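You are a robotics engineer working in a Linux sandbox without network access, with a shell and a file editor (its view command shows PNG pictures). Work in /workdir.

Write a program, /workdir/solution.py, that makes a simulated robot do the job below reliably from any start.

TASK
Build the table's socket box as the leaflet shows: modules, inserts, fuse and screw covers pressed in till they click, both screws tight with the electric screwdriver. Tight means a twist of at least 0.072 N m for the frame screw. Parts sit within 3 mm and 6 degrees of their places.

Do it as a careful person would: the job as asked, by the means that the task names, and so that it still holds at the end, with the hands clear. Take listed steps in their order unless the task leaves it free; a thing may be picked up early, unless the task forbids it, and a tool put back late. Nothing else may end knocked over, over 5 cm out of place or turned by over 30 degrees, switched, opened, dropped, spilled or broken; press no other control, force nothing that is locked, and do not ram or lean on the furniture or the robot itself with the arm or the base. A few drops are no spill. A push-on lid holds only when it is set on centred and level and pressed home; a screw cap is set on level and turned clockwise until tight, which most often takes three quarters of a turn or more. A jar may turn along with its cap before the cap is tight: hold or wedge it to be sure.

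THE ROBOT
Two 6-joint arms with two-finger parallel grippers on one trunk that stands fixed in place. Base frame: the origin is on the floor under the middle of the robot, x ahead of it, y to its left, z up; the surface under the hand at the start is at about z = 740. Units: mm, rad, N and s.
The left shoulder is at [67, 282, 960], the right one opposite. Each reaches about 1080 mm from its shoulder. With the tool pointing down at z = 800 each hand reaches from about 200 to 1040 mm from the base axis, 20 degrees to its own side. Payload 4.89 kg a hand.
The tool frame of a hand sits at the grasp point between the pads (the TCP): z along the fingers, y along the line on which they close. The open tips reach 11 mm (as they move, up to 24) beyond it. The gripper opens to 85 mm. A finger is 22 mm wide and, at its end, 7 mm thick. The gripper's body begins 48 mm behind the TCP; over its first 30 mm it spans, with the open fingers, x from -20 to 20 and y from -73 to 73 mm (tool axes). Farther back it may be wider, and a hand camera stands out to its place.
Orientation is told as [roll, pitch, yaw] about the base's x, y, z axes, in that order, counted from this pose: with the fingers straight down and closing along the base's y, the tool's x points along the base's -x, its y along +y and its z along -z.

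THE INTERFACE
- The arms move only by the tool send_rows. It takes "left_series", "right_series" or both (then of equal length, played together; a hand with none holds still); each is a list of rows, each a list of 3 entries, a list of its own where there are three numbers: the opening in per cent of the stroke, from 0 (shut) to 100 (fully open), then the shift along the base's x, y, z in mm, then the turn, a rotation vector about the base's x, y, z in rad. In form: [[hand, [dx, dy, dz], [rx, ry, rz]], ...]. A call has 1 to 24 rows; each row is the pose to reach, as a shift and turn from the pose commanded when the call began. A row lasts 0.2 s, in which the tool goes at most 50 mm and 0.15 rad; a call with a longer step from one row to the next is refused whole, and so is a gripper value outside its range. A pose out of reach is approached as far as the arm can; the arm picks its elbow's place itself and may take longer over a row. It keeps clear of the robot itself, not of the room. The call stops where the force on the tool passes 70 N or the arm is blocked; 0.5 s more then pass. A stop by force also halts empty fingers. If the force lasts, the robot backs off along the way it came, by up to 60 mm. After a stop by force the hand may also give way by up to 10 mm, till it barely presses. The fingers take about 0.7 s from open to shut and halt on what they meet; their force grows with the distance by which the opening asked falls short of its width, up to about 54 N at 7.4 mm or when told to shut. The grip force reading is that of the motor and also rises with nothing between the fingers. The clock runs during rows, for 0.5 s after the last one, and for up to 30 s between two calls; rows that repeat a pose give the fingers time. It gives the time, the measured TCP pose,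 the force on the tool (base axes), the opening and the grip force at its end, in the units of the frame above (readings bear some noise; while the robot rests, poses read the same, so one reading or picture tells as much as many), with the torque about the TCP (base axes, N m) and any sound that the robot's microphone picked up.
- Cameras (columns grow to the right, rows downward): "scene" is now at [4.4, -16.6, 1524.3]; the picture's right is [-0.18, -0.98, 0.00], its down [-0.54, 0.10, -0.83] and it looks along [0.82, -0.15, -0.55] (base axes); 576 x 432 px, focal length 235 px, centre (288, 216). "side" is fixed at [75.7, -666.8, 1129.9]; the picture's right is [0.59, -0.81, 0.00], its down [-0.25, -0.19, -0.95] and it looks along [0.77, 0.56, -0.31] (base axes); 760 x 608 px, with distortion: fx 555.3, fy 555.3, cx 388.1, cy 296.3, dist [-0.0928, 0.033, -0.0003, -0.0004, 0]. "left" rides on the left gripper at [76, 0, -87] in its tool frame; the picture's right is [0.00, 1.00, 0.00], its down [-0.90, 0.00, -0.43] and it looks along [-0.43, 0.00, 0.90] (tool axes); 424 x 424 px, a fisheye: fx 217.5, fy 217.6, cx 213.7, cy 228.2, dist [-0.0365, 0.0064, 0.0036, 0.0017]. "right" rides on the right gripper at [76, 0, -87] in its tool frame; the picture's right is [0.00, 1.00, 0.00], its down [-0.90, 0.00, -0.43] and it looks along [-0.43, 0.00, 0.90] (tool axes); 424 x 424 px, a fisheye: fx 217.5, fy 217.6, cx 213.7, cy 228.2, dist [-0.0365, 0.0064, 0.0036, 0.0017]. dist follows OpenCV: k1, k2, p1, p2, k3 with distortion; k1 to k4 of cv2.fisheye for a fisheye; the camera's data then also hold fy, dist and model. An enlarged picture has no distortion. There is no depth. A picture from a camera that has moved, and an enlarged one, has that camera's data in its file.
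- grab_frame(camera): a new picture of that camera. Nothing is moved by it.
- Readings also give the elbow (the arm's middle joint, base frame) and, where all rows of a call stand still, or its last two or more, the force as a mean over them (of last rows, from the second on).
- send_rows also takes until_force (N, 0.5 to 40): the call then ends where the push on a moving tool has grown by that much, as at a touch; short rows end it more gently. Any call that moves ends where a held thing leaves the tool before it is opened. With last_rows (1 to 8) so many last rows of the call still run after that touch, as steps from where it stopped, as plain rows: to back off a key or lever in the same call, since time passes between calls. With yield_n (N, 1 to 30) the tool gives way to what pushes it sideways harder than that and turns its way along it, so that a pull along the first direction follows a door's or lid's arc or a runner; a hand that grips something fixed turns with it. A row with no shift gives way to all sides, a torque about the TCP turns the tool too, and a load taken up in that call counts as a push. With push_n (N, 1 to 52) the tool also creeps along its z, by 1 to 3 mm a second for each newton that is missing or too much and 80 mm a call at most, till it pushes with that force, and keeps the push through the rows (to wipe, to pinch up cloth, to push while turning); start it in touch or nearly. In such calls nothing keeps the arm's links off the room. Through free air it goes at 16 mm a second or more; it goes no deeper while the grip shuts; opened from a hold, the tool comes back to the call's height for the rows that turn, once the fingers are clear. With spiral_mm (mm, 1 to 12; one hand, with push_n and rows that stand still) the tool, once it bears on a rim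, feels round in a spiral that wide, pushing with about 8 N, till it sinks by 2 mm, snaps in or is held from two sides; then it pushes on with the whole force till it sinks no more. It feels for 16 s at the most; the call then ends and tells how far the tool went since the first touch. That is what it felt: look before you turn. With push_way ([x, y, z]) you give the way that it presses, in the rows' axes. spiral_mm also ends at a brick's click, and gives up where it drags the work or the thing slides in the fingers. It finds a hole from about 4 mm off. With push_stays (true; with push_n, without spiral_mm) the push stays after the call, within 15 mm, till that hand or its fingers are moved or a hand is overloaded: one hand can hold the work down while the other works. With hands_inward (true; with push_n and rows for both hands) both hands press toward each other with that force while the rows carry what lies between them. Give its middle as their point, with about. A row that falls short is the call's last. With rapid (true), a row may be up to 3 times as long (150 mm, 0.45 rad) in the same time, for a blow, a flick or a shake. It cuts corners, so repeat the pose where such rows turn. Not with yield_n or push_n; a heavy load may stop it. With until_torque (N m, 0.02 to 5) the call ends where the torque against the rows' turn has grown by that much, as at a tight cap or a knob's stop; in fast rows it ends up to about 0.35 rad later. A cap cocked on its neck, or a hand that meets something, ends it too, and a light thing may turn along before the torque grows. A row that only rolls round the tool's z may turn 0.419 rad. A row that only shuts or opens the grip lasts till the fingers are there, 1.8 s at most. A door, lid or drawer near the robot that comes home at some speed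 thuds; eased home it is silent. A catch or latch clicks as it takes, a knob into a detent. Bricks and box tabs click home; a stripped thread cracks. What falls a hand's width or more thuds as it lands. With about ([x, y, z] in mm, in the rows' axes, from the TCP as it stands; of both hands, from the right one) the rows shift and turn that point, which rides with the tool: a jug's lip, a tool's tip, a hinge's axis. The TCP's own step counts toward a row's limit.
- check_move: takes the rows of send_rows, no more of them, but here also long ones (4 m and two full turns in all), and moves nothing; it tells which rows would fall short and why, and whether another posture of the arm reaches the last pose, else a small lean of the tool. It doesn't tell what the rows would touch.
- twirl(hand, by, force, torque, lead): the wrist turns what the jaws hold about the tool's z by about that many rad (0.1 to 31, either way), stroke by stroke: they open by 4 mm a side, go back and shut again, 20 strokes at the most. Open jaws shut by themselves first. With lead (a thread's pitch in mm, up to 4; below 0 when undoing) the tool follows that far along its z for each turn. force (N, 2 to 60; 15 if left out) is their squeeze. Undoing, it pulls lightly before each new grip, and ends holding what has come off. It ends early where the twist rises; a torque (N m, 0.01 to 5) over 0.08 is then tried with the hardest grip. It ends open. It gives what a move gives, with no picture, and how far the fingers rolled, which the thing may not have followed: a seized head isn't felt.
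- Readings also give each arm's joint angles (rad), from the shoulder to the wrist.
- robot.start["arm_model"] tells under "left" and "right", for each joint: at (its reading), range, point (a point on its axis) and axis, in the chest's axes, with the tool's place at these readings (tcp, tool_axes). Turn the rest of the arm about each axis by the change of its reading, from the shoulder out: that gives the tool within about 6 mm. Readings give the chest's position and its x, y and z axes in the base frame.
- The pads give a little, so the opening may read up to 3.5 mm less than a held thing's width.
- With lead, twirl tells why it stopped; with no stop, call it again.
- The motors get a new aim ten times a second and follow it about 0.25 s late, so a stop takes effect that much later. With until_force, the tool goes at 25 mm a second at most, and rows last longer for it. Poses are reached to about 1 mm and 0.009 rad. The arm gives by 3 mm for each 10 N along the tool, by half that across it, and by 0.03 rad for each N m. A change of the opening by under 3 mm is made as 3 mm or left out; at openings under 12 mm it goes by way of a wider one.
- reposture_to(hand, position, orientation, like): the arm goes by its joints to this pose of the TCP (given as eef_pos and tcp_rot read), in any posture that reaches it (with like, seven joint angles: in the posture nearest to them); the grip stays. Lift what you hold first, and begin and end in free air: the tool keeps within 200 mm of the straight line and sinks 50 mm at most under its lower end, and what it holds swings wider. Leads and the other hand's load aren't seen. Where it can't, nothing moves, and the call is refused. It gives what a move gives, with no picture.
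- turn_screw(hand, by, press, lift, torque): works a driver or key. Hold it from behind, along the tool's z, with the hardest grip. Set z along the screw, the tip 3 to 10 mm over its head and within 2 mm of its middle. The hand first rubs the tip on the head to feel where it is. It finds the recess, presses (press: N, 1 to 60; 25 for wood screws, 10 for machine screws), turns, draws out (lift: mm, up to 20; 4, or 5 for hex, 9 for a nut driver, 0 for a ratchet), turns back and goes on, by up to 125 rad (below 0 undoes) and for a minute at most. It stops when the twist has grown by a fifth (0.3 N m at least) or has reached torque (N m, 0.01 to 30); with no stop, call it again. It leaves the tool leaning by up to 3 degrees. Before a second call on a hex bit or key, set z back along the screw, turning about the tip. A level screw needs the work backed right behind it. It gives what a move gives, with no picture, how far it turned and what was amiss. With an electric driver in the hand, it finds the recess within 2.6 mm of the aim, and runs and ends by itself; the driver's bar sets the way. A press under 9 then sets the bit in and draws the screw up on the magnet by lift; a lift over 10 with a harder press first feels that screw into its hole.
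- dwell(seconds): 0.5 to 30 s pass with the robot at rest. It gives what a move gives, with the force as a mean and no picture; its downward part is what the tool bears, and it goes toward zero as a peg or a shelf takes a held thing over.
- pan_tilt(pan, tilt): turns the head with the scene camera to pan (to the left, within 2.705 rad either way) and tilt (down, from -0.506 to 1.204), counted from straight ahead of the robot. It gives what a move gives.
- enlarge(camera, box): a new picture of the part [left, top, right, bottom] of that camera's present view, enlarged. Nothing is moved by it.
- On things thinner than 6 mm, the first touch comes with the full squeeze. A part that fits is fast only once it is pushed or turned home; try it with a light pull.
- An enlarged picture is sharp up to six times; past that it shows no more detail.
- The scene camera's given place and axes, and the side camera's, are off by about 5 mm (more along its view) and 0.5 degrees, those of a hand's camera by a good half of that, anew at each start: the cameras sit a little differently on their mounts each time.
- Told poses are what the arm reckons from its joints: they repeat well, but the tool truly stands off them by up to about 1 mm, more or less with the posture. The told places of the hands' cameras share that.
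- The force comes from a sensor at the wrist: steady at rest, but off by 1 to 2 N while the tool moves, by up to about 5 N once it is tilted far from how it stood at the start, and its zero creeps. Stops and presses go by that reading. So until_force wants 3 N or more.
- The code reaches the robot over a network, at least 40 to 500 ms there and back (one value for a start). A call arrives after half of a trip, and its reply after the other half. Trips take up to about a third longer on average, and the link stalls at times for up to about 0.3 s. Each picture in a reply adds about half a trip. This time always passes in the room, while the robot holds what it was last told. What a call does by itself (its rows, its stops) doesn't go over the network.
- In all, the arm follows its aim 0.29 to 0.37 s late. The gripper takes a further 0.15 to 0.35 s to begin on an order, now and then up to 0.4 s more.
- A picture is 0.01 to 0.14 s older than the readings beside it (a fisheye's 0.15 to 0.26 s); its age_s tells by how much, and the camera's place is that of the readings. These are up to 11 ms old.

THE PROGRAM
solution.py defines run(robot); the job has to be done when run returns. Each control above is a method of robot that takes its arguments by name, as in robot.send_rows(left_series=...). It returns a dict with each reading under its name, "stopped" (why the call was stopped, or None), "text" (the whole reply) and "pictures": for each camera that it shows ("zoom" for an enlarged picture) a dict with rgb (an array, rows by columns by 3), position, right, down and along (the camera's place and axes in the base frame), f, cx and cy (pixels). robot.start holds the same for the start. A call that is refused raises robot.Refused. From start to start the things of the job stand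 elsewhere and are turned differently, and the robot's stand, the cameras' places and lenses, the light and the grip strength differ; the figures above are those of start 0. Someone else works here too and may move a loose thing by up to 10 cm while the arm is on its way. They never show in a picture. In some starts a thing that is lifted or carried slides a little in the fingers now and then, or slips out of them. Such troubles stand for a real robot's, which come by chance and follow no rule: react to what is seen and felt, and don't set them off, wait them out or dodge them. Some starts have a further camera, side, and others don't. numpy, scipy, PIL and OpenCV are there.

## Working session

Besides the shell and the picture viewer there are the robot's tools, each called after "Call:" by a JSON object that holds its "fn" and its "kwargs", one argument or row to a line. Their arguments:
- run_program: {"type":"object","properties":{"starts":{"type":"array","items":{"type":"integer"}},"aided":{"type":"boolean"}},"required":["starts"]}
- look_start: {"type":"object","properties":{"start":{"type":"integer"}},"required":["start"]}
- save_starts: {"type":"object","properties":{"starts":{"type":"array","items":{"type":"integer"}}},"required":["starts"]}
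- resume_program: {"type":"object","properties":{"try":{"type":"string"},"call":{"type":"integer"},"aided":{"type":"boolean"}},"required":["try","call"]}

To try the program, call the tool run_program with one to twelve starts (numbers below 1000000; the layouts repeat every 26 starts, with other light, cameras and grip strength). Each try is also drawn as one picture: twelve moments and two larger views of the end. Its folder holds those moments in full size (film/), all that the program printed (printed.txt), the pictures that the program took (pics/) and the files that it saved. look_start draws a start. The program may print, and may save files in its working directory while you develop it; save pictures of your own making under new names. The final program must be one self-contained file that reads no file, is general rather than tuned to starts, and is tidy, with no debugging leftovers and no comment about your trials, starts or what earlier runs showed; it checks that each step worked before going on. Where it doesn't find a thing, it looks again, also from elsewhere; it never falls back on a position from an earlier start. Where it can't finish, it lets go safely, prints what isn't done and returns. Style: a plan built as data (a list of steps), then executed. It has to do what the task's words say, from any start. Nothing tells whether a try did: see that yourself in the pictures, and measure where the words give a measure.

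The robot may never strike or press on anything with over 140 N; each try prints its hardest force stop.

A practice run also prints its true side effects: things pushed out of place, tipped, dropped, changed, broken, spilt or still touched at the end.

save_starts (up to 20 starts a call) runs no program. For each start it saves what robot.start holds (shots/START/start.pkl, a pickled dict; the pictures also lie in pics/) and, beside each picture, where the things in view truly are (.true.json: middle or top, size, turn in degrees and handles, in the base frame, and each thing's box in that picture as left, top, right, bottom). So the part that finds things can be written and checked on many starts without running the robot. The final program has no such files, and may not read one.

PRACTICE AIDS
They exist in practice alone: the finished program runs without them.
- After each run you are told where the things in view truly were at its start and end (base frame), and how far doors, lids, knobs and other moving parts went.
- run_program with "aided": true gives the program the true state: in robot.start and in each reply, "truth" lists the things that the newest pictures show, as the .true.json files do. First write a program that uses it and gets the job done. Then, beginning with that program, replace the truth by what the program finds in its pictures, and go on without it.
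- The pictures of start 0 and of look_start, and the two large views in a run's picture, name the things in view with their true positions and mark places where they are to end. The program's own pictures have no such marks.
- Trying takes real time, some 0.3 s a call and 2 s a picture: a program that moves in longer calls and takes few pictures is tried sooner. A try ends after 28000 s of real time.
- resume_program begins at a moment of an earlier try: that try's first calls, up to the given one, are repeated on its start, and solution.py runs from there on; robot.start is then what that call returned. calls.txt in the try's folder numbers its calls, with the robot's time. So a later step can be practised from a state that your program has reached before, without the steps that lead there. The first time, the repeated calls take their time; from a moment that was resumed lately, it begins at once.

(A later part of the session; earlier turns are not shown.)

```bash
cd /workdir; sed -n 421,490p src/70_skills.py; cat src/80_plan.py; cat src/60_grasp.py
```

```text
    note(f"driver: {describe(move)}")
    take(bench, driver, move)


def draw_out(arm, free_force, free_torque):
    """Lifts the bit out of a screw. The twist that is left clamps it there, so the hand yields to that while it pulls lightly."""
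    lowest = arm.tool[2, 3]
    for k in range(30):
        pull, twist = (free_force - arm.force)[2], (arm.torque - free_torque)[2]
        note(f"    draw {arm.tool[2, 3] - lowest:.1f} pull {pull:.1f} twist {twist:.2f}", 2)
        if arm.tool[2, 3] > lowest + RECESS and pull < 2.5:
            return
        lift, spin = np.clip(0.45 * (4.5 + k / 10 - pull), -1, 5), np.clip(0.025 * twist, -0.008, 0.008)
        arm.line(twisted(arm.aim, np.concatenate([lift * Z, spin * Z]), arm.aim[:3, 3]))
    raise Trouble("the bit sticks in the screw")


def tighten(bench, screw, base, seat):
    """Presses the driver's bit into the screw. That starts the motor, and its clutch clicks once the screw is tight."""
    driver = bench["driver"]
    if not isinstance(driver.base, Arm):
        take_driver(bench, driver)
    arm, places = driver.base, driver_over(screw)
    tools = places @ inverse(driver.seat)
    costs = (pose_costs(arm.side, tools, grasp_balls(round(arm.opening)), bench.boxes(driver))
             + 0.1 * np.abs(Posture(arm.side, tools).roll - Posture(arm.side, arm.aim).roll))
    hover = inverse(screw.place) @ places[costs.argmin()]
    aim_bit(bench, arm, screw, hover)
    aimed, head = arm.aim, point_of(screw.place, (0, 0, 9.5))[2]
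    for nudge in SEARCH:
        arm.reach(shifted(aimed, nudge))
        arm.heard, free = "", (arm.force, arm.torque)
        at = (driver.place - screw.place)[:2, 3]
        arm.touch(HOVER + 13, 0.8)
        depth = head - driver.place[2, 3]
        for k in range(5 if 1 < depth < 7.3 else 0):
            arm.push(12, rows=8)
            if "click" in arm.heard:
                break
        height = driver.place[2, 3] - point_of(base.place @ seat, (0, 0, 9.5 - RECESS))[2]
        note(f"  tighten nudge {nudge} at {at.round(1)} depth {depth:.1f} height {height:.1f} {arm.heard} {arm.force}")
        draw_out(arm, *free)
        arm.reach(shifted(aimed, nudge))
        if "click" in arm.heard and abs(height) < 2.5:
            screw.seat = shifted(screw.seat, (seat - screw.seat)[2, 3] * Z)
            return
    raise Trouble(f"the {screw.name} does not tighten")


def empty_hand(bench, arm):
    """Lifts the hand out of a trouble, and puts down what it still holds."""
    for rank in range(4):
        thing = arm.held
        if thing and arm.grip(0) < min(hold.width for hold in thing.kind.holds) / 2:
            arm.held = None
            thing.lose()
        with suppress(Trouble):
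            arm.rise(30 if arm.tool[2, 3] < TABLE + 150 else 0)
            if arm.held is bench["driver"]:
                put_in(bench, arm.held, bench["stand"], DRIVER_SEAT)
            elif arm.held:
                set_down(bench, arm, nearest_stop(bench, arm, rank))
        if not arm.held:
            return
    raise Trouble(f"the {arm.held.name} can't be put down")


# ----------------------------------------------------------------------------
# The plan
# ----------------------------------------------------------------------------

@dataclass
class Step:
    """One step of the job: a skill, the thing that it works on, and where on which other thing that belongs."""
    skill: callable
    thing: str
    base: str = None
    seat: np.ndarray = None

    def __str__(self):
        return f"{self.skill.__name__.replace('_', ' ')} the {self.thing}"

    def perform(self, bench):
        self.skill(bench, bench[self.thing], *([bench[self.base], self.seat] if self.base else []))


PLAN = [
    Step(choose_place, "housing"),
    Step(fit_in, "inlet", "housing", pose((-SLOT_X, 0, 7), turn(math.pi * Z))),
    Step(fit_in, "grommet", "housing", pose((SLOT_X, 0, 7))),
    Step(fit_in, "switch", "housing", pose((BAYS[0], 0, 10))),
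    Step(fit_in, "mains 1", "housing", pose((BAYS[1], 0, 10))),
    Step(fit_in, "mains 2", "housing", pose((BAYS[2], 0, 10))),
    Step(fit_in, "charger", "housing", pose((BAYS[3], 0, 10))),
    Step(fit_carrier, "grey carrier", "housing", pose((BAYS[4], 0, 10))),
    Step(fit_carrier, "beige carrier", "housing", pose((BAYS[5], 0, 10))),
    Step(fit_in, "fuse", "switch", pose((FUSE_X, 0, 14))),
    Step(fit_in, "blue insert", "grey carrier", pose((-POCKET_X, 0, 12))),
    Step(fit_in, "yellow insert", "grey carrier", pose((POCKET_X, 0, 12))),
    Step(fit_in, "purple insert", "beige carrier", pose((-POCKET_X, 0, 12))),
    Step(fit_in, "green insert", "beige carrier", pose((POCKET_X, 0, 12))),
    Step(fit_in, "frame", "housing", pose((0, 0, 25.5))),
    Step(put_in, "screw 1", "frame", pose((-SCREW_X, 0, 3.9))),
    Step(put_in, "screw 2", "frame", pose((SCREW_X, 0, 3.9))),
    Step(tighten, "screw 1", "frame", pose((-SCREW_X, 0, -0.3))),
    Step(tighten, "screw 2", "frame", pose((SCREW_X, 0, -0.3))),
    Step(put_in, "driver", "stand", DRIVER_SEAT),
    Step(fit_in, "cover 1", "frame", pose((-SCREW_X, 0, 10.5))),
    Step(fit_in, "cover 2", "frame", pose((SCREW_X, 0, 10.5))),
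]
OFFSETS = (0, 0, 60, -60, 30, -30)     # from how far aside the table is looked over, at each attempt


def carry_out(bench, step):
    """Does the step; after a trouble, with emptied hands and a new look at the table, it tries again."""
    for attempt, offset in enumerate(OFFSETS):
        try:
            if attempt or bench.top is None:
                for arm in bench.arms.values():
                    empty_hand(bench, arm)
                bench.survey(offset)
            step.perform(bench)
            return True
        except Trouble as trouble:
            print(f"{step}: {trouble}")
    return False


def withdraw(bench, arm):
    """Takes the hand away, empty. What can't be put in a proper place is lowered till it bears, and let go there."""
    with suppress(Trouble):
        empty_hand(bench, arm)
    with suppress(Trouble):
        if arm.held:
            arm.feel(arm.tool[2, 3] - TABLE, 3)
            let_go(bench, arm)
        bench.park(arm)


def run(robot):
    bench, steps = Bench(robot), list(PLAN)
    while steps and carry_out(bench, steps[0]):
        steps.pop(0)
    for arm in bench.arms.values():
        withdraw(bench, arm)
    print("Not done: " + "; ".join(map(str, steps)) if steps else "The socket box is built.")


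# ----------------------------------------------------------------------------
# Choosing grasps. A part that can't be taken straight to its place is set down
# on the way, turned over or within the other arm's reach, and is taken anew
# ----------------------------------------------------------------------------

SPARE = 8.0         # how much wider than a part the fingers open to take it or to let it go
REGRASP_COST, FITTING_CARE = 1.2, 2.0


@dataclass
class Grasps:
    """Many grasps of one part: the tool's poses in the part's frame, the widths, and how poor each is."""
    tools: np.ndarray
    widths: np.ndarray
    costs: np.ndarray

    def __getitem__(self, which):
        return Grasps(self.tools[which], self.widths[which], self.costs[which])


@lru_cache(None)
def grasp_balls(width):
    return np.vstack([hand_balls(width + SPARE), hand_balls(width)[:28]])


@lru_cache(None)
def grasps_of(kind):
    """All grasps of a part. A long one that is held near an end is best held with the camera over that end."""
    rows = []
    for hold in kind.holds:
        face = np.array(list(itertools.product(*(np.arange(a, b + 0.5) for a, b in zip(hold.low, hold.high)))))
        middle, square = face.mean(0), np.cross(hold.closing, X if hold.closing[1] else Y)
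        for sign, angle in itertools.product((1, -1), np.radians(np.arange(0, 360, 15))):
            axes = tool_axes(sign * hold.closing, turn(angle * hold.closing) @ square)
            across, _, along = ((face - middle) @ axes).T
            tips = along.min() + np.arange(1, 36, 0.5)
            for aside in (0, -3.5, 3.5, -7, 7):
                beyond = np.hypot(np.maximum(np.abs(across - aside) - 7, 0), np.maximum(along - tips[:, None] + 4, 0))
                shares = (beyond < 3.6).sum(1) / hold.area
                for share in (share for share in (0.65, 0.82, 1.0) if share <= shares.max()):
                    reach = tips[np.argmax(shares >= share)] - tip_length(hold.width)
                    rows.append((pose(middle + axes @ (aside, 0, reach), axes), hold.width,
                                 hold.cost + 2 * (1 - share) ** 2 + 0.01 * abs(aside) + (axes[0, 0] * middle[0] < -20)))
    grasps = Grasps(*map(np.array, zip(*rows)))
    room = [(kind.shape.boxes.distance(apply(tool, balls[:, :3])) - balls[:, 3]).min()
            for tool, balls in zip(grasps.tools, (hand_balls(width + SPARE) for width in grasps.widths))]
    return grasps[np.array(room) > 1.5]


def pose_costs(side, tools, balls, boxes, care=1.0):
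    """How awkward each tool pose is: leaning, far off, near other things; infinite if it won't do."""
    costs, lean = np.full(tools.shape[:-2], np.inf), np.arccos(-tools[..., 2, 2].clip(-1, 1))
    fair = (lean < 1.1) & (np.abs(tools[..., 2, 1]) < 0.2)
    fair[fair] = Posture(side, shifted(tools[fair], 35 * Z)).ok
    room = clearance(side, tools[fair], balls, boxes.grown(1.0))
    posture = Posture(side, shifted(tools[fair], 35 * Z))
    limits = np.maximum(posture.stretch - MAX_STRETCH + 10, 0) / 5 + np.maximum(np.abs(posture.roll) - MAX_ROLL + 0.15, 0) * 12
    glance = np.maximum(0.75 - tools[fair][:, 2, :3] @ (0.6, 0, -0.8), 0)
    costs[fair] = np.where(room > 0.4, care * (0.5 * lean[fair] ** 2 + 2 * glance ** 2) + 0.6 / (room.clip(0, 15) + 1)
                           + 0.3 * (np.maximum(posture.stretch - 770, 0) / 38) ** 2 + limits
                           + 0.02 * np.abs(posture.roll) + 2 * np.abs(tools[fair][:, 2, 1]), np.inf)
    return costs


def grasp_costs(side, places, grasps, boxes, care=1.0):
    """The cost of each grasp (last index) on a part at each of the places."""
    costs = np.empty(places.shape[:-2] + grasps.widths.shape)
    for width in np.unique(grasps.widths):
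        which = grasps.widths == width
        tools = places[..., None, :, :] @ grasps.tools[which]
        costs[..., which] = pose_costs(side, tools, grasp_balls(width), boxes, care)
    return costs


@dataclass
class Move:
    """One arm takes a part from the source to the target, which is its goal or a stop on the way."""
    side: str
    grasp: Grasps
    source: np.ndarray
    target: np.ndarray
    arrives: bool
    cost: float


def laid_along(thing, rests, yaws):
    """The axes of the thing in these ways of lying, turned by these angles from its heading."""
    way = thing.place[:3, int(abs(thing.place[2, 0]) > 0.7)]
    return [turn((math.atan2(way[1], way[0]) + yaw) * Z) @ rest for rest in rests for yaw in yaws]


def free_places(top, kind, ways, boxes):
    """Where a thing can lie on the table with these axes, and how much room it has there."""
    cells = np.stack(np.meshgrid(*map(np.arange, top.CELLS), indexing="ij"), -1)
    ground = np.dstack([top.ORIGIN + top.CELL * cells, np.full(top.CELLS, TABLE + 5)])
    room = np.minimum(boxes.distance(ground), top.inland(ground))
    spots = ground[55:240:8, 160:600:8].reshape(-1, 3)
    places = np.array([pose(spots + (kind.height(axes) - 5) * Z, axes) for axes in ways])
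    corners = kind.shape.boxes.corners().reshape(-1, 3)
    bulk = Boxes.between(corners.min(0), corners.max(0)).points(24)
    under = (apply(places, bulk)[..., :2] - top.ORIGIN) / top.CELL
    return places, look_up(room[None], 0, under[..., ::-1]).min(-1)


def better_rests(thing):
    """The ways in which the thing may be set down, so that it is no farther from upright than now."""
    rests = thing.kind.rests[:3]
    return [rest for rest in rests if rest is rests[0] or rest[2, 2] > max(thing.place[2, 2] - 0.8, -0.5)]


def stops_on_the_way(bench, thing):
    """Poses in which the part may be set down: the roomiest in each square of the table."""
    ways = laid_along(thing, better_rests(thing), np.arange(12) * math.tau / 12)
    places, room = free_places(bench.top, thing.kind, ways, bench.boxes(thing))
    squares = (places[0, :, :2, 3] // (90, 110)) @ (100, 1)
    stops = []
    for square, (turned, free) in itertools.product(set(squares), zip(places, room)):
        free = np.where(squares == square, free, 0)
        stops += [turned[free.argmax()]] if free.max() > 12 else []
    return np.reshape(stops, (-1, 4, 4))


def nearest_stop(bench, arm, rank=0):
    """Where the arm can set down what it holds with the least effort; with a rank, the place that comes after so many."""
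    thing = arm.held
    stops = (stops_on_the_way(bench, thing)[:, None] @ thing.kind.alike()).reshape(-1, 4, 4)
    tools = stops @ inverse(thing.seat)
    costs = (pose_costs(arm.side, shifted(tools, 3 * Z), grasp_balls(round(arm.opening)), bench.boxes(thing))
             + np.linalg.norm(tools[:, :3, 3] - arm.tool[:3, 3], axis=1) / 1000)
    for _ in range(rank if costs.size else 0):
        costs += 2 * (np.linalg.norm((stops - stops[costs.argmin()])[:, :2, 3], axis=1) < 90)
    if not np.isfinite(costs.min(initial=np.inf)):
        raise Trouble(f"there is no place to set the {thing.name} down")
    return stops[costs.argmin()]


def best_of_each(costs, grasps):
    """The best grasp from each of the best directions."""
    order = [k for k in np.argsort(costs) if np.isfinite(costs[k])]
    _, first = np.unique(grasps.tools[order, :3, :3].round(2).reshape(-1, 9) + 0.0, axis=0, return_index=True)
    return np.array(order, int)[np.sort(first)[:14]]


def repeats(thing, tools):
    """The cost of going for the thing once more in a way that has been tried."""
    return sum(0.6 * (np.abs(tools - tool)[..., :3, :].max(-2) < (0.2, 0.2, 0.2, 40)).all(-1) for tool in thing.tried)


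def plan_move(bench, thing, goal, fall=0.0, halt=False):
    """The first of the moves that bring the thing to its goal, or None.

    At a stop on the way, the thing may be let go `fall` mm over the table. With `halt`, it must make a stop.
    """
    kind, boxes, grasps = thing.kind, bench.boxes(thing), grasps_of(thing.kind)
    sources, goals = thing.place @ thing.alike(), goal @ thing.alike()
    taking = np.array([grasp_costs(side, sources, grasps, boxes) + grasps.costs for side in SIDES])
    taking += repeats(thing, sources[:, None] @ grasps.tools)
    giving = np.array([grasp_costs(side, goals, grasps, boxes, FITTING_CARE) + grasps.costs for side in SIDES])
    direct = giving.min(1)
    onward = direct.copy()      # for each arm and grasp, the cost from having the part in hand to the end
    if halt or (taking.min(1) + direct).min() > REGRASP_COST + 0.5:
        stops, lifts = stops_on_the_way(bench, thing), sorted({0, fall})
        bare = np.array([[pose([700, -400, TABLE + kind.height(rest) + lift], turn(yaw * Z) @ rest) for yaw in (0, 1.6, 3.1, 4.7)]
                         for rest in better_rests(thing) for lift in lifts])
        stages = [taking.min((0, 1)), *(grasp_costs("right", bare, grasps, Boxes()).min(1) + grasps.costs), direct.min(0)]
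        few = np.unique(np.concatenate([best_of_each(a + b, grasps) for a, b in itertools.combinations(stages, 2)]))
        costs = np.array([[grasp_costs(side, shifted(stops, lift * Z), grasps[few], boxes.grown(2)) + grasps.costs[few]
                           for side in SIDES] for lift in lifts])
        stops, resuming, halting = shifted(stops, fall * Z), costs[0], costs[-1]
        detour = sum(np.linalg.norm(stops[:, :3, 3] - end[:3, 3], axis=1) for end in (thing.place, goal)) / 3000
        for _ in range(3 if halting.size else 0):
            from_stop = (resuming + onward[:, None, few]).min((0, 2)) + detour + REGRASP_COST
            by_stop = halting + from_stop[:, None]
            onward[:, few] = np.minimum(direct[:, few], by_stop.min(1))
        if halt and halting.size:
            onward[:], onward[:, few] = np.inf, by_stop.min(1)
    total = taking.min(1) + onward
    if not np.isfinite(total.min()):
        return None
    arm, k = np.unravel_index(total.argmin(), total.shape)
    arrives = onward[arm, k] == direct[arm, k]
    target = goals[giving[arm, :, k].argmin()] if arrives else stops[by_stop[arm, :, few.searchsorted(k)].argmin()]
    return Move(list(SIDES)[arm], grasps[k], sources[taking[arm, :, k].argmin()], target, arrives, total.min())
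```

```bash
cd /workdir; cat src/50_motion.py src/20_robot.py src/05_dev.py dev/r2.py dev/res.sh dev/ed.py
```

```text
# ----------------------------------------------------------------------------
# Moving clear of things
# ----------------------------------------------------------------------------

ROOM_HALF_WIDTH = 770.0


def balls_floor(tool, balls):
    """The height of the hand's lowest point."""
    return (apply(tool, balls[:, :3])[:, 2] - balls[:, 3]).min()


def gaps(centres, radii, boxes):
    """For each set of balls, how near it comes to a box, to the table or to the room's sides."""
    if not centres.size:
        return np.zeros(centres.shape[:-2])
    nearest = np.minimum(centres[..., 2] - TABLE, ROOM_HALF_WIDTH - np.abs(centres[..., 1]))
    limit = (nearest - radii).min(-1, keepdims=True).clip(0, 36) + radii
    return (np.minimum(nearest, boxes.near(centres, limit.max()).distance(centres, limit)) - radii).min(-1)


def clearance(side, tools, balls, boxes):
    """How near the arm comes to things at each tool pose; minus infinity where it doesn't reach."""
    posture = Posture(side, tools)
    ok, out = posture.ok, np.full(len(tools), -np.inf)
    out[ok] = np.minimum(gaps(apply(tools[ok], balls[:, :3]), balls[:, 3], boxes),
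                         gaps(posture.centres[ok], posture.radii, boxes))
    return out


def route(side, start, goal, balls, boxes, height, vias):
    """Rows that lead to the goal clear of everything, slowly where things are near, and if they can, over the vias.

    On its way across, the hand keeps `height` mm over the table, above things that may have been moved.
    """
    ends = np.stack([start, goal])
    rolls, room = Posture(side, ends).roll, clearance(side, ends, balls, boxes).clip((-40, -3), 12)
    turning = abs(rolls[1] - rolls[0]) + np.linalg.norm(goal[:3, 2] - start[:3, 2])
    homeward = unit((ARM_BASE * [1, SIDES[side], 1] - ends[:, :3, 3]) * [1, 1, 0])
    pulls = [(0, 0)] + [pair for pull in (25, 70, 150, 260) for pair in ((pull, pull), (pull, 0), (0, pull))]
    detours = sorted(itertools.product((0, 12, 25, 45, 70, 110, 160, 230, 300), pulls, [()]),
                     key=lambda detour: detour[0] + 1.2 * max(detour[1]))
    detours = [(rise, (0, 0), vias) for rise in (0, 12, 25, 45, 70) if len(vias)] + detours
    for narrow, (rise, pull, stations) in itertools.product((0, 60), detours):
        first, last = ends[:, :3, 3] + np.array(pull)[:, None] * homeward
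        level = max(min(first[2], last[2]), TABLE + height) + rise
        over = np.array([first, *((x, y, level) for x, y in stations), last])
        over[:, 2] = np.maximum(over[:, 2], level)
        corners = np.stack([start[:3, 3], *over, goal[:3, 3]])
        lengths = np.linalg.norm(np.diff(corners, axis=0), axis=1) + 1e-3
        lengths[1:-1] *= 1 + 120 * turning / lengths[1:-1].sum()
        marks = np.concatenate([[0], lengths.cumsum()])
        along = np.linspace(0, marks[-1], int(marks[-1] / 4) + 2)
        share = np.interp(along, marks[[1, -2]], (0, 1))
        places = np.stack([np.interp(along, marks, column) for column in corners.T], 1)
        tools = rolled_tools(side, places, start[:3, 2] + share[:, None] * (goal[:3, 2] - start[:3, 2]),
                             rolls[0] + share * (rolls[1] - rolls[0]))
        widening = 0.15 * np.maximum(along - narrow, 0)
        wanted = np.minimum(np.minimum(room[0] + widening, room[1] + widening[::-1]), 12) - 1 - narrow / 60
        check = (along > 8) if not Posture(side, start).ok else along >= 0
        if (clearance(side, tools[check][::5], balls, boxes) < wanted[check][::5]).any():
            continue
        free = clearance(side, tools, balls, boxes)
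        if (free >= wanted)[check].all():
            steps = np.linalg.norm(np.diff(places, axis=0), axis=1)
            turns = np.linalg.norm(turn_vector(tools[1:, :3, :3] @ tools[:-1, :3, :3].swapaxes(1, 2)), axis=1)
            pace = np.clip(1.2 * np.maximum(free[1:], 0), 10, 42)
            time = np.concatenate([[0], np.maximum(steps / pace, turns / 0.115).cumsum()])
            rows = np.searchsorted(time, np.linspace(0, time[-1], math.ceil(time[-1]) + 1)[1:-1])
            return [*tools[rows], goal, goal]
    return None


@lru_cache(None)
def leanings():
    """Tool axes in every direction, upright or leaning about the fingers' closing line."""
    yaws, tilts = np.radians(np.arange(0, 360, 15)), np.radians(np.arange(-45, 61, 15))
    return (turn(yaws[:, None] * Z)[:, None] @ turn(tilts[:, None] * Y) @ DOWN).reshape(-1, 3, 3)


# ----------------------------------------------------------------------------
# The robot: kinematics, body, motion and cameras
# ----------------------------------------------------------------------------

SIDES = {"right": 1.0, "left": -1.0}
ARM_BASE = np.array([60.0, -420.0, 960.0])      # of the right arm; the left is its mirror image
UPPER_ARM, FOREARM, SIDE_STEP, WRIST_LINK, TOOL_LENGTH = 425.0, 392.0, 134.0, 100.0, 242.0
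MAX_STRETCH, MAX_ROLL = 808.0, 2.95
STROKE, PAD_HALF = 85.0, 11.0


def tip_length(opening):
    """How far the finger tips reach beyond the TCP at this opening."""
    return math.sqrt(57.15 ** 2 - (opening / 2 - 5.5) ** 2) - 32.3


class Posture:
    """The arm's posture for one or many tool poses, elbow up and wrist ahead."""

    def __init__(self, side, tools):
        flip = np.array([1, SIDES[side], 1])
        pointing, back = tools[..., :3, 2] * flip, tools[..., :3, 0] * flip
        wrist = tools[..., :3, 3] * flip - TOOL_LENGTH * pointing - ARM_BASE
        radius = np.maximum(np.hypot(wrist[..., 0], wrist[..., 1]), SIDE_STEP + 1)
        swing = np.arctan2(wrist[..., 1], wrist[..., 0]) - np.arcsin(SIDE_STEP / radius)
        ahead, inward = heading(swing), heading(swing + math.pi / 2)
        link = unit(np.cross(pointing, inward))
        knuckle = wrist - WRIST_LINK * link
        out, up = (knuckle * ahead).sum(-1), knuckle[..., 2]
        self.stretch = np.hypot(out, up)
        cosine = (UPPER_ARM ** 2 + self.stretch ** 2 - FOREARM ** 2) / (2 * UPPER_ARM * self.stretch)
        lift = np.arctan2(up, out) + np.arccos(np.clip(cosine, -1, 1))
        elbow = UPPER_ARM * (np.cos(lift)[..., None] * ahead + np.sin(lift)[..., None] * Z)
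        self.roll = np.arctan2(-(back * np.cross(pointing, link)).sum(-1), -(back * link).sum(-1))
        pitch = np.arctan2(link[..., 2], (link * ahead).sum(-1))
        self.ok = ((self.stretch < MAX_STRETCH) & (out > 180) & (np.abs(self.roll) < MAX_ROLL)
                   & (np.abs((pointing * inward).sum(-1)) < 0.9) & (pitch > -1.1) & (pitch < 1.5))
        forearm_end = knuckle - SIDE_STEP * inward
        joints = [wrist, wrist - 30 * pointing, wrist - 50 * link, knuckle + 25 * inward,
                  knuckle - 20 * inward, knuckle - 75 * inward]
        joints += [forearm_end + (elbow - forearm_end) * k for k in (0, 0.12, 0.24, 0.36, 0.5)]
        self.centres = (np.stack(joints, -2) + ARM_BASE) * flip
        self.radii = np.array([45, 45, 45, 50, 50, 50, 52, 50, 50, 50, 50.0])


def rolled_tools(side, positions, pointings, rolls):
    """Tool poses from their places, the way they point and the last joint's angle."""
    pointings = unit(pointings)
    tools = pose(positions, tool_axes(np.cross(pointings, X + 0.3 * Z), pointings))
    extra = (rolls - Posture(side, tools).roll) * SIDES[side]
    return tools @ pose(axes=turn(extra[..., None] * Z))


@lru_cache(None)
def hand_balls(opening):
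    """The gripper as balls (x, y, z, radius) in the tool frame; the first 28 are the pads."""
    half, tip, balls = opening / 2, tip_length(opening), []
    for sign in (-1, 1):
        for y in (half + 1.5, half + 5.5):
            balls += [(x, sign * y, tip - 1.5, 1.5) for x in (-9.9, 0, 9.9)]
            balls += [(x, sign * y, tip - z, 1.5) for x in (-9.9, 9.9) for z in (10, 20)]
    crank = 0.56 - math.asin((half - 5.5) / 57.15)
    coupler = np.linspace((half + 25.5, tip - 51), (30.6 + 31.8 * math.cos(crank), 31.8 * math.sin(crank) - 83.3), 5)
    for sign in (-1, 1):
        balls += [(x, sign * (half + 8), tip - z, 5) for x in (-5, 5) for z in (11, 21, 31)]
        balls += [(x, sign * (half + 7.5), tip - 44.5, 8) for x in (-13, 0, 13)]
        balls += [(x, sign * y, z, 10) for x in (-7, 7) for y, z in coupler]
    balls += [(0, 0, -72, 24), (0, -24, -80, 22), (0, 24, -80, 22), (-42, 0, -98, 21)]
    balls += [(0, 0, z, 42) for z in (-128, -160, -195)]
    balls += [(82, 0, -98, 23), (52, 0, -113, 12)]
    return np.array(balls, float)


@dataclass
class Picture:
    """An undistorted picture; `place` is the camera's pose (x right, y down, z along)."""
    rgb: np.ndarray
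    place: np.ndarray
    f: float
    centre: np.ndarray
    tool: np.ndarray = None         # the pose and opening of the hand that took it
    opening: float = STROKE
    table: np.ndarray = None        # the table's colour as this camera sees it
    cache: dict = field(default_factory=dict)

    @property
    def eye(self):
        return self.place[:3, 3]

    def project(self, points):
        local = (np.asarray(points, float) - self.eye) @ self.place[:3, :3]
        return self.f * local[..., :2] / np.maximum(local[..., 2:], 1.0) + self.centre

    def on_level(self, pixels, z):
        """Where the rays of these pixels meet the height z."""
        flat = (np.asarray(pixels, float) - self.centre) / self.f
        rays = np.concatenate([flat, np.ones(flat.shape[:-1] + (1,))], -1) @ self.place[:3, :3].T
        return self.eye + rays * (z - self.eye[2]) / np.minimum(rays[..., 2:], -1e-3)

    def inside(self, pixels, border=3):
        size = np.array(self.rgb.shape[1::-1])
        return ((pixels >= border) & (pixels < size - 1 - border)).all(-1)

    def scale(self, point):
        """Pixels to the millimetre at this point."""
        return self.f / max((point - self.eye) @ self.place[:3, 2], 1.0)


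def ask(robot, control, **arguments):
    try:
        return getattr(robot, control)(**arguments)
    except robot.Refused as refusal:
        raise Trouble(f"{control} was refused ({refusal})") from None


def camera_place(data):
    axes = np.stack([data["right"], data["down"], data["along"]], 1)
    return pose(data["position"], Rotation.from_matrix(axes).as_matrix())


class Arm:
    """One arm, with its gripper and its camera."""

    def __init__(self, robot, side):
        self.robot, self.side = robot, side
        self.lens = robot.start["pictures"][side]
        self.asked_opening = STROKE
        self.heard = ""
        self._read(robot.start)
        self.aim, self.readings = self.tool, 1
        self.mount = inverse(self.tool) @ camera_place(self.lens)
        self.camera_fix = np.eye(4)         # from the told to the true place of the camera
        self.table = None                   # the table's colour as this camera sees it
        self.held = None                    # the thing between the fingers

    @property
    def place(self):
        return self.tool

    def _read(self, reply):
        get = lambda name: reply[f"{self.side}_{name}"]
        self.tool = pose(get("eef_pos"), Rotation.from_euler("xyz", get("tcp_rot")).as_matrix() @ DOWN)
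        self.force, self.torque = np.array(get("wrist_force")), np.array(get("wrist_torque"))
        self.opening = get("grip_width")
        self.stopped, self.text = reply["stopped"], reply["text"]
        self.heard += "".join(line for line in reply["text"].split("\n") if line.startswith("heard"))

    def send(self, tools, **options):
        """Plays these tool poses as rows; False if the call was stopped."""
        while len(tools):
            part, tools = tools[:20], tools[20:]
            rows = [[round(100 * self.asked_opening / STROKE, 2),
                     (t[:3, 3] - self.aim[:3, 3]).round(3).tolist(),
                     turn_vector(t[:3, :3] @ self.aim[:3, :3].T).round(5).tolist()] for t in part]
            self._read(ask(self.robot, "send_rows", **{f"{self.side}_series": rows}, **options))
            trace(self, part[-1], rows, options)
            # The commanded pose isn't told: the readings since the last stop are averaged for it.
            distance, angle = gap(part[-1], self.tool)
            lost = self.stopped or "push_n" in options or distance > 2.5 or angle > 0.03
            self.readings = 1 if lost else min(self.readings + 1, 6)
            self.aim = between(part[-1], self.tool, 1 / self.readings)
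            if self.stopped and (self.held or "left the tool" not in self.stopped):
                return False
            if self.stopped:        # the hand has only come clear of a thing, and goes on
                tools = [*part[np.argmin([np.dot(gap(t, self.tool), (1, 300)) for t in part]):], *tools]
        return True

    def line(self, goal, step=30.0, **options):
        """Moves straight to the goal, by rows of at most `step` mm."""
        distance, angle = gap(goal, self.aim)
        count = max(1, math.ceil(distance / step), math.ceil(angle / 0.12))
        return self.send([between(self.aim, goal, (k + 1) / count) for k in range(count)] + [goal], **options)

    def reach(self, goal, step=10.0):
        """Moves straight to the goal, also out of a push, in which the arm has given way."""
        for _ in range(10):
            if not self.line(goal, step):
                break
            if gap(goal, self.tool)[0] < 2.5:
                return
        raise Trouble(f"the {self.side} arm did not get through ({self.stopped})")

    def rise(self, height, step=10.0):
        self.reach(shifted(self.aim, height * Z), step)

    def feel(self, depth, step=1.5, force=4.0):
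        """Goes gently down by `depth` mm; True if it touched something on the way."""
        return not self.line(shifted(self.aim, -depth * Z), step, until_force=force)

    def touch(self, depth, step=1.5, force=3.0):
        """The tool's height where it meets something within `depth` mm, felt till that repeats; else None."""
        goal, lowest = shifted(self.aim, -depth * Z), np.inf
        while not self.line(goal, step, until_force=force) or self.tool[2, 3] > goal[2, 3] + 2.5:
            if self.tool[2, 3] > lowest - 0.5:
                return min(lowest, self.tool[2, 3])
            lowest, step = self.tool[2, 3], 0.6
        return None

    def push(self, force, rows=5, **options):
        """Presses straight down with this force."""
        self.send([self.aim] * rows, push_n=force, push_way=[0, 0, -1], **options)

    def grip(self, opening):
        """Opens or shuts the fingers, and gives the width that they come to."""
        self.asked_opening = float(np.clip(opening, 0, STROKE))
        self.send([self.aim])
        return self.opening

    def camera(self, tool):
        return tool @ self.mount @ self.camera_fix

    def photo(self, point, radius):
        """An enlarged picture of the ball with this radius round the point."""
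        local = point_of(inverse(self.camera(self.tool)), point)
        angle = math.atan2(math.hypot(*local[:2]), local[2])
        half = np.clip(self.lens["f"] * math.atan(radius / np.linalg.norm(local)), 36, 110)
        away = min(self.lens["f"] * angle * (1 - 0.035 * angle ** 2), 215 - 1.3 * half)
        spot = away * unit(local[:2]) + [self.lens["cx"], self.lens["cy"]]
        spot = np.clip(spot, half, np.array(self.lens["rgb"].shape[1::-1]) - half)
        box = [int(v) for v in (*(spot - half), *(spot + half))]
        data = ask(self.robot, "enlarge", camera=self.side, box=box)["pictures"]["zoom"]
        return Picture(np.asarray(data["rgb"]), self.camera(self.tool), data["f"],
                       np.array([data["cx"], data["cy"]]) - 0.5, self.tool, self.opening, self.table)


class Head:
    """The head's camera, which is never turned."""

    def __init__(self, robot):
        self.robot, lens = robot, robot.start["pictures"]["scene"]
        self.whole = Picture(np.asarray(lens["rgb"]), camera_place(lens), lens["f"], np.array([lens["cx"], lens["cy"]]))

    def photo(self, point, arm):
        """An enlarged picture of what lies round the point, where this arm works."""
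        half = np.array([44, 33])
        spot = np.clip(self.whole.project(point), half, self.whole.rgb.shape[1::-1] - half)
        box = [int(v) for v in (*(spot - half), *(spot + half))]
        data = ask(self.robot, "enlarge", camera="scene", box=box)["pictures"]["zoom"]
        rgb = np.asarray(data["rgb"])
        return Picture(rgb, camera_place(data), data["f"], np.array([data["cx"], data["cy"]]) - 0.5,
                       arm.tool, arm.opening, np.median(rgb[::4, ::4], (0, 1)) + 3)
VERBOSE = 1
DEBUG = []
def note(text, level=1):
    if level <= VERBOSE: print(text)
def describe(m):
    def lean(t): return round(math.degrees(math.acos(min(1,-t[2,2])))*(1 if t[2,0]>=0 else -1))
    return f"{m.side[0]} w{m.grasp.widths:.0f} {lean(m.source@m.grasp.tools)}>{lean(m.target@m.grasp.tools)} c{m.cost:.1f}"+("" if m.arrives else f" via {m.target[:2,3].round(0)} z{m.target[2,2]:.0f}")
SHOTS = []
def shot(label, view, shape, guess, place):
    import pickle
    p = view.picture
    im = cv2.resize((255 * (p.rgb / 255.) ** 0.75).astype('u1'), None, fx=1.5, fy=1.5, interpolation=cv2.INTER_CUBIC)
    pts, ac, w = view.outline(shape, place)
    for q, ww in zip(p.project(pts), w):
        cv2.circle(im, tuple(np.round(((q + .5) * 1.5 - .5) * 8).astype(int)), 7, (255, 255, 0) if ww > 0.5 else (0, 255, 255), -1, cv2.LINE_AA, 3)
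    im = np.ascontiguousarray(im[::-1, ::-1]); n = len(SHOTS); SHOTS.append(label)
    cv2.putText(im, f'{n} {label}', (4, 22), 0, 0.75, (0, 255, 255), 2)
    cv2.imwrite(f'd{n:03d}.jpg', im[:, :, ::-1], [cv2.IMWRITE_JPEG_QUALITY, 85])
    pickle.dump(dict(label=label, picture=dict(rgb=p.rgb, place=p.place, f=p.f, centre=p.centre, tool=p.tool, opening=p.opening, table=p.table),
                     blockers=(view.blockers.poses, view.blockers.halves), edges=shape.edges.astype('f4'), spots=shape.spots.astype('f4'), colours=shape.colours,
                     boxes=(shape.boxes.poses, shape.boxes.halves), guess=guess, place=place), open(f'd{n:03d}.pkl', 'wb'))
    return n
def note(text, level=1):
    open('trace.txt', 'a').write(text + '\n')
    if level <= VERBOSE: print(text)
def trace(arm, goal, rows, options):
    note(f"      {arm.side[0]} n{len(rows)} d{np.round(rows[-1][1], 1)} at {arm.tool[:3, 3].round(1)} err {(arm.tool - goal)[:3, 3].round(2)} {(1000 * turn_vector(arm.tool[:3, :3] @ goal[:3, :3].T)).round(0)} F{arm.force.round(0)} w{arm.opening} {options or ''} {arm.stopped or ''} {[l for l in arm.text.splitlines() if l.startswith('heard')] or ''}", 9)
class Counting:
    def __init__(s, robot, n=0): s._r, s.n, s.start, s.Refused, s.last = robot, n, robot.start, robot.Refused, robot.start
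    def __getattr__(s, name):
        f = getattr(s._r, name)
        def g(**k):
            r = f(**k); s.n += 1; s.last = r
            for t in r.get('truth') or []: TRUTH[t['name'] + str(t.get('id', ''))] = t
            return r
        return g
TRUTH = {}
def checkpoint(b, label):
    import pickle
    n = b.arms['left'].robot.n
    st = dict(things={k: (None if t.base is None else getattr(t.base, 'name', None) or t.base.side, t.seat) for k, t in b.things.items()},
              arms={s: {k: (v.name if k == 'held' and v else v) for k, v in a.__dict__.items() if k != 'robot'} for s, a in b.arms.items()},
              on_table=b.top.on_table, n=n, head=dict(b.head.whole.__dict__), flags={k: {f: v for f, v in t.__dict__.items() if f not in ('kind', 'base', 'seat')} for k, t in b.things.items()})
    pickle.dump(st, open(f'ck{n}.pkl', 'wb')); note(f'ck {n} {label}', 2)
def restore(robot, run, n):
    import pickle, glob
    st = pickle.load(open(glob.glob(f"/workdir/runs/{run}/ck{n}.pkl")[-1], 'rb'))
    robot = Counting(robot, n)
    b = Bench.__new__(Bench); b.things = {k: Thing(k) for k in THINGS}; b.arms = {}
    for s, d in st['arms'].items():
        a = b.arms[s] = Arm.__new__(Arm); a.__dict__.update(d); a.robot = robot; a.heard = ''; a.torque = getattr(a, 'torque', np.zeros(3)); a.held = a.held and b.things[a.held]
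    for k, (base, seat) in st['things'].items():
        b[k].base, b[k].seat = base and (b.things.get(base) or b.arms[base]), seat
    for k, f in st.get('flags', {}).items(): b[k].__dict__.update(f)
    import re
    lay = int(re.search(r'start(\d+)', run).group(1))
    b.head = Head.__new__(Head); b.head.robot = robot
    if 'head' in st: b.head.whole = st['head']
    else:
        lens = pickle.load(open(f'/workdir/shots/{lay}/start.pkl', 'rb'))['pictures']['scene']
        b.head.whole = Picture(np.asarray(lens["rgb"]), camera_place(lens), lens["f"], np.array([lens["cx"], lens["cy"]]))
    if isinstance(b.head.whole, dict): b.head.whole = Picture(**b.head.whole)
    b.top = TopView.__new__(TopView); b.top.on_table = st['on_table']
    return b
def true_of(arm, thing, place):
    ts = arm.robot.last.get('truth') or []
    ts = [t for t in ts if 'centre' in t]
    if not ts: return ''
    t = min(ts, key=lambda t: np.linalg.norm(np.array(t['centre']) - place[:3, 3]))
    d = np.array(t['centre']) - place[:3, 3]
    return f"true-est {d.round(1)} tilt {t.get('tilt')}/{np.degrees(np.arccos(np.clip(place[2, 2], -1, 1))):.0f}" if np.linalg.norm(d) < 25 else ''
VERBOSE=1
def run(robot):
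    b=restore(robot,RUN,CK) if RUN else Bench(Counting(robot))
    if 'FIX' in globals(): exec(FIX)
    for k,st in list(enumerate(PLAN))[FROM:UPTO]:
        if b.top is not None: checkpoint(b,f'{k} {st}')
        if not carry_out(b,st): print('FAILED at',k,st); break
    else: print('ALL DONE')
    for arm in b.arms.values():
        withdraw(b, arm)
    checkpoint(b,'end')
# usage: res.sh file RUN CK [extra python]
cd /workdir; (echo; echo "RUN,CK='$2',$3"; echo "$4") > /tmp/res.py; sh dev/mk.sh $1 /tmp/res.py
def sub(p,a,b,n=1):
    p='/workdir/src/'+[f for f in __import__('os').listdir('/workdir/src') if f.startswith(p)][0]
    s=open(p).read(); assert a in s,(p,a); assert n==0 or s.count(a)==1,('many',p,a); open(p,'w').write(s.replace(a,b))
def cut(p,a,b,new=''):
    p='/workdir/src/'+[f for f in __import__('os').listdir('/workdir/src') if f.startswith(p)][0]
    s=open(p).read(); i=s.index(a); j=s.index(b,i); open(p,'w').write(s[:i]+new+s[j:])
```

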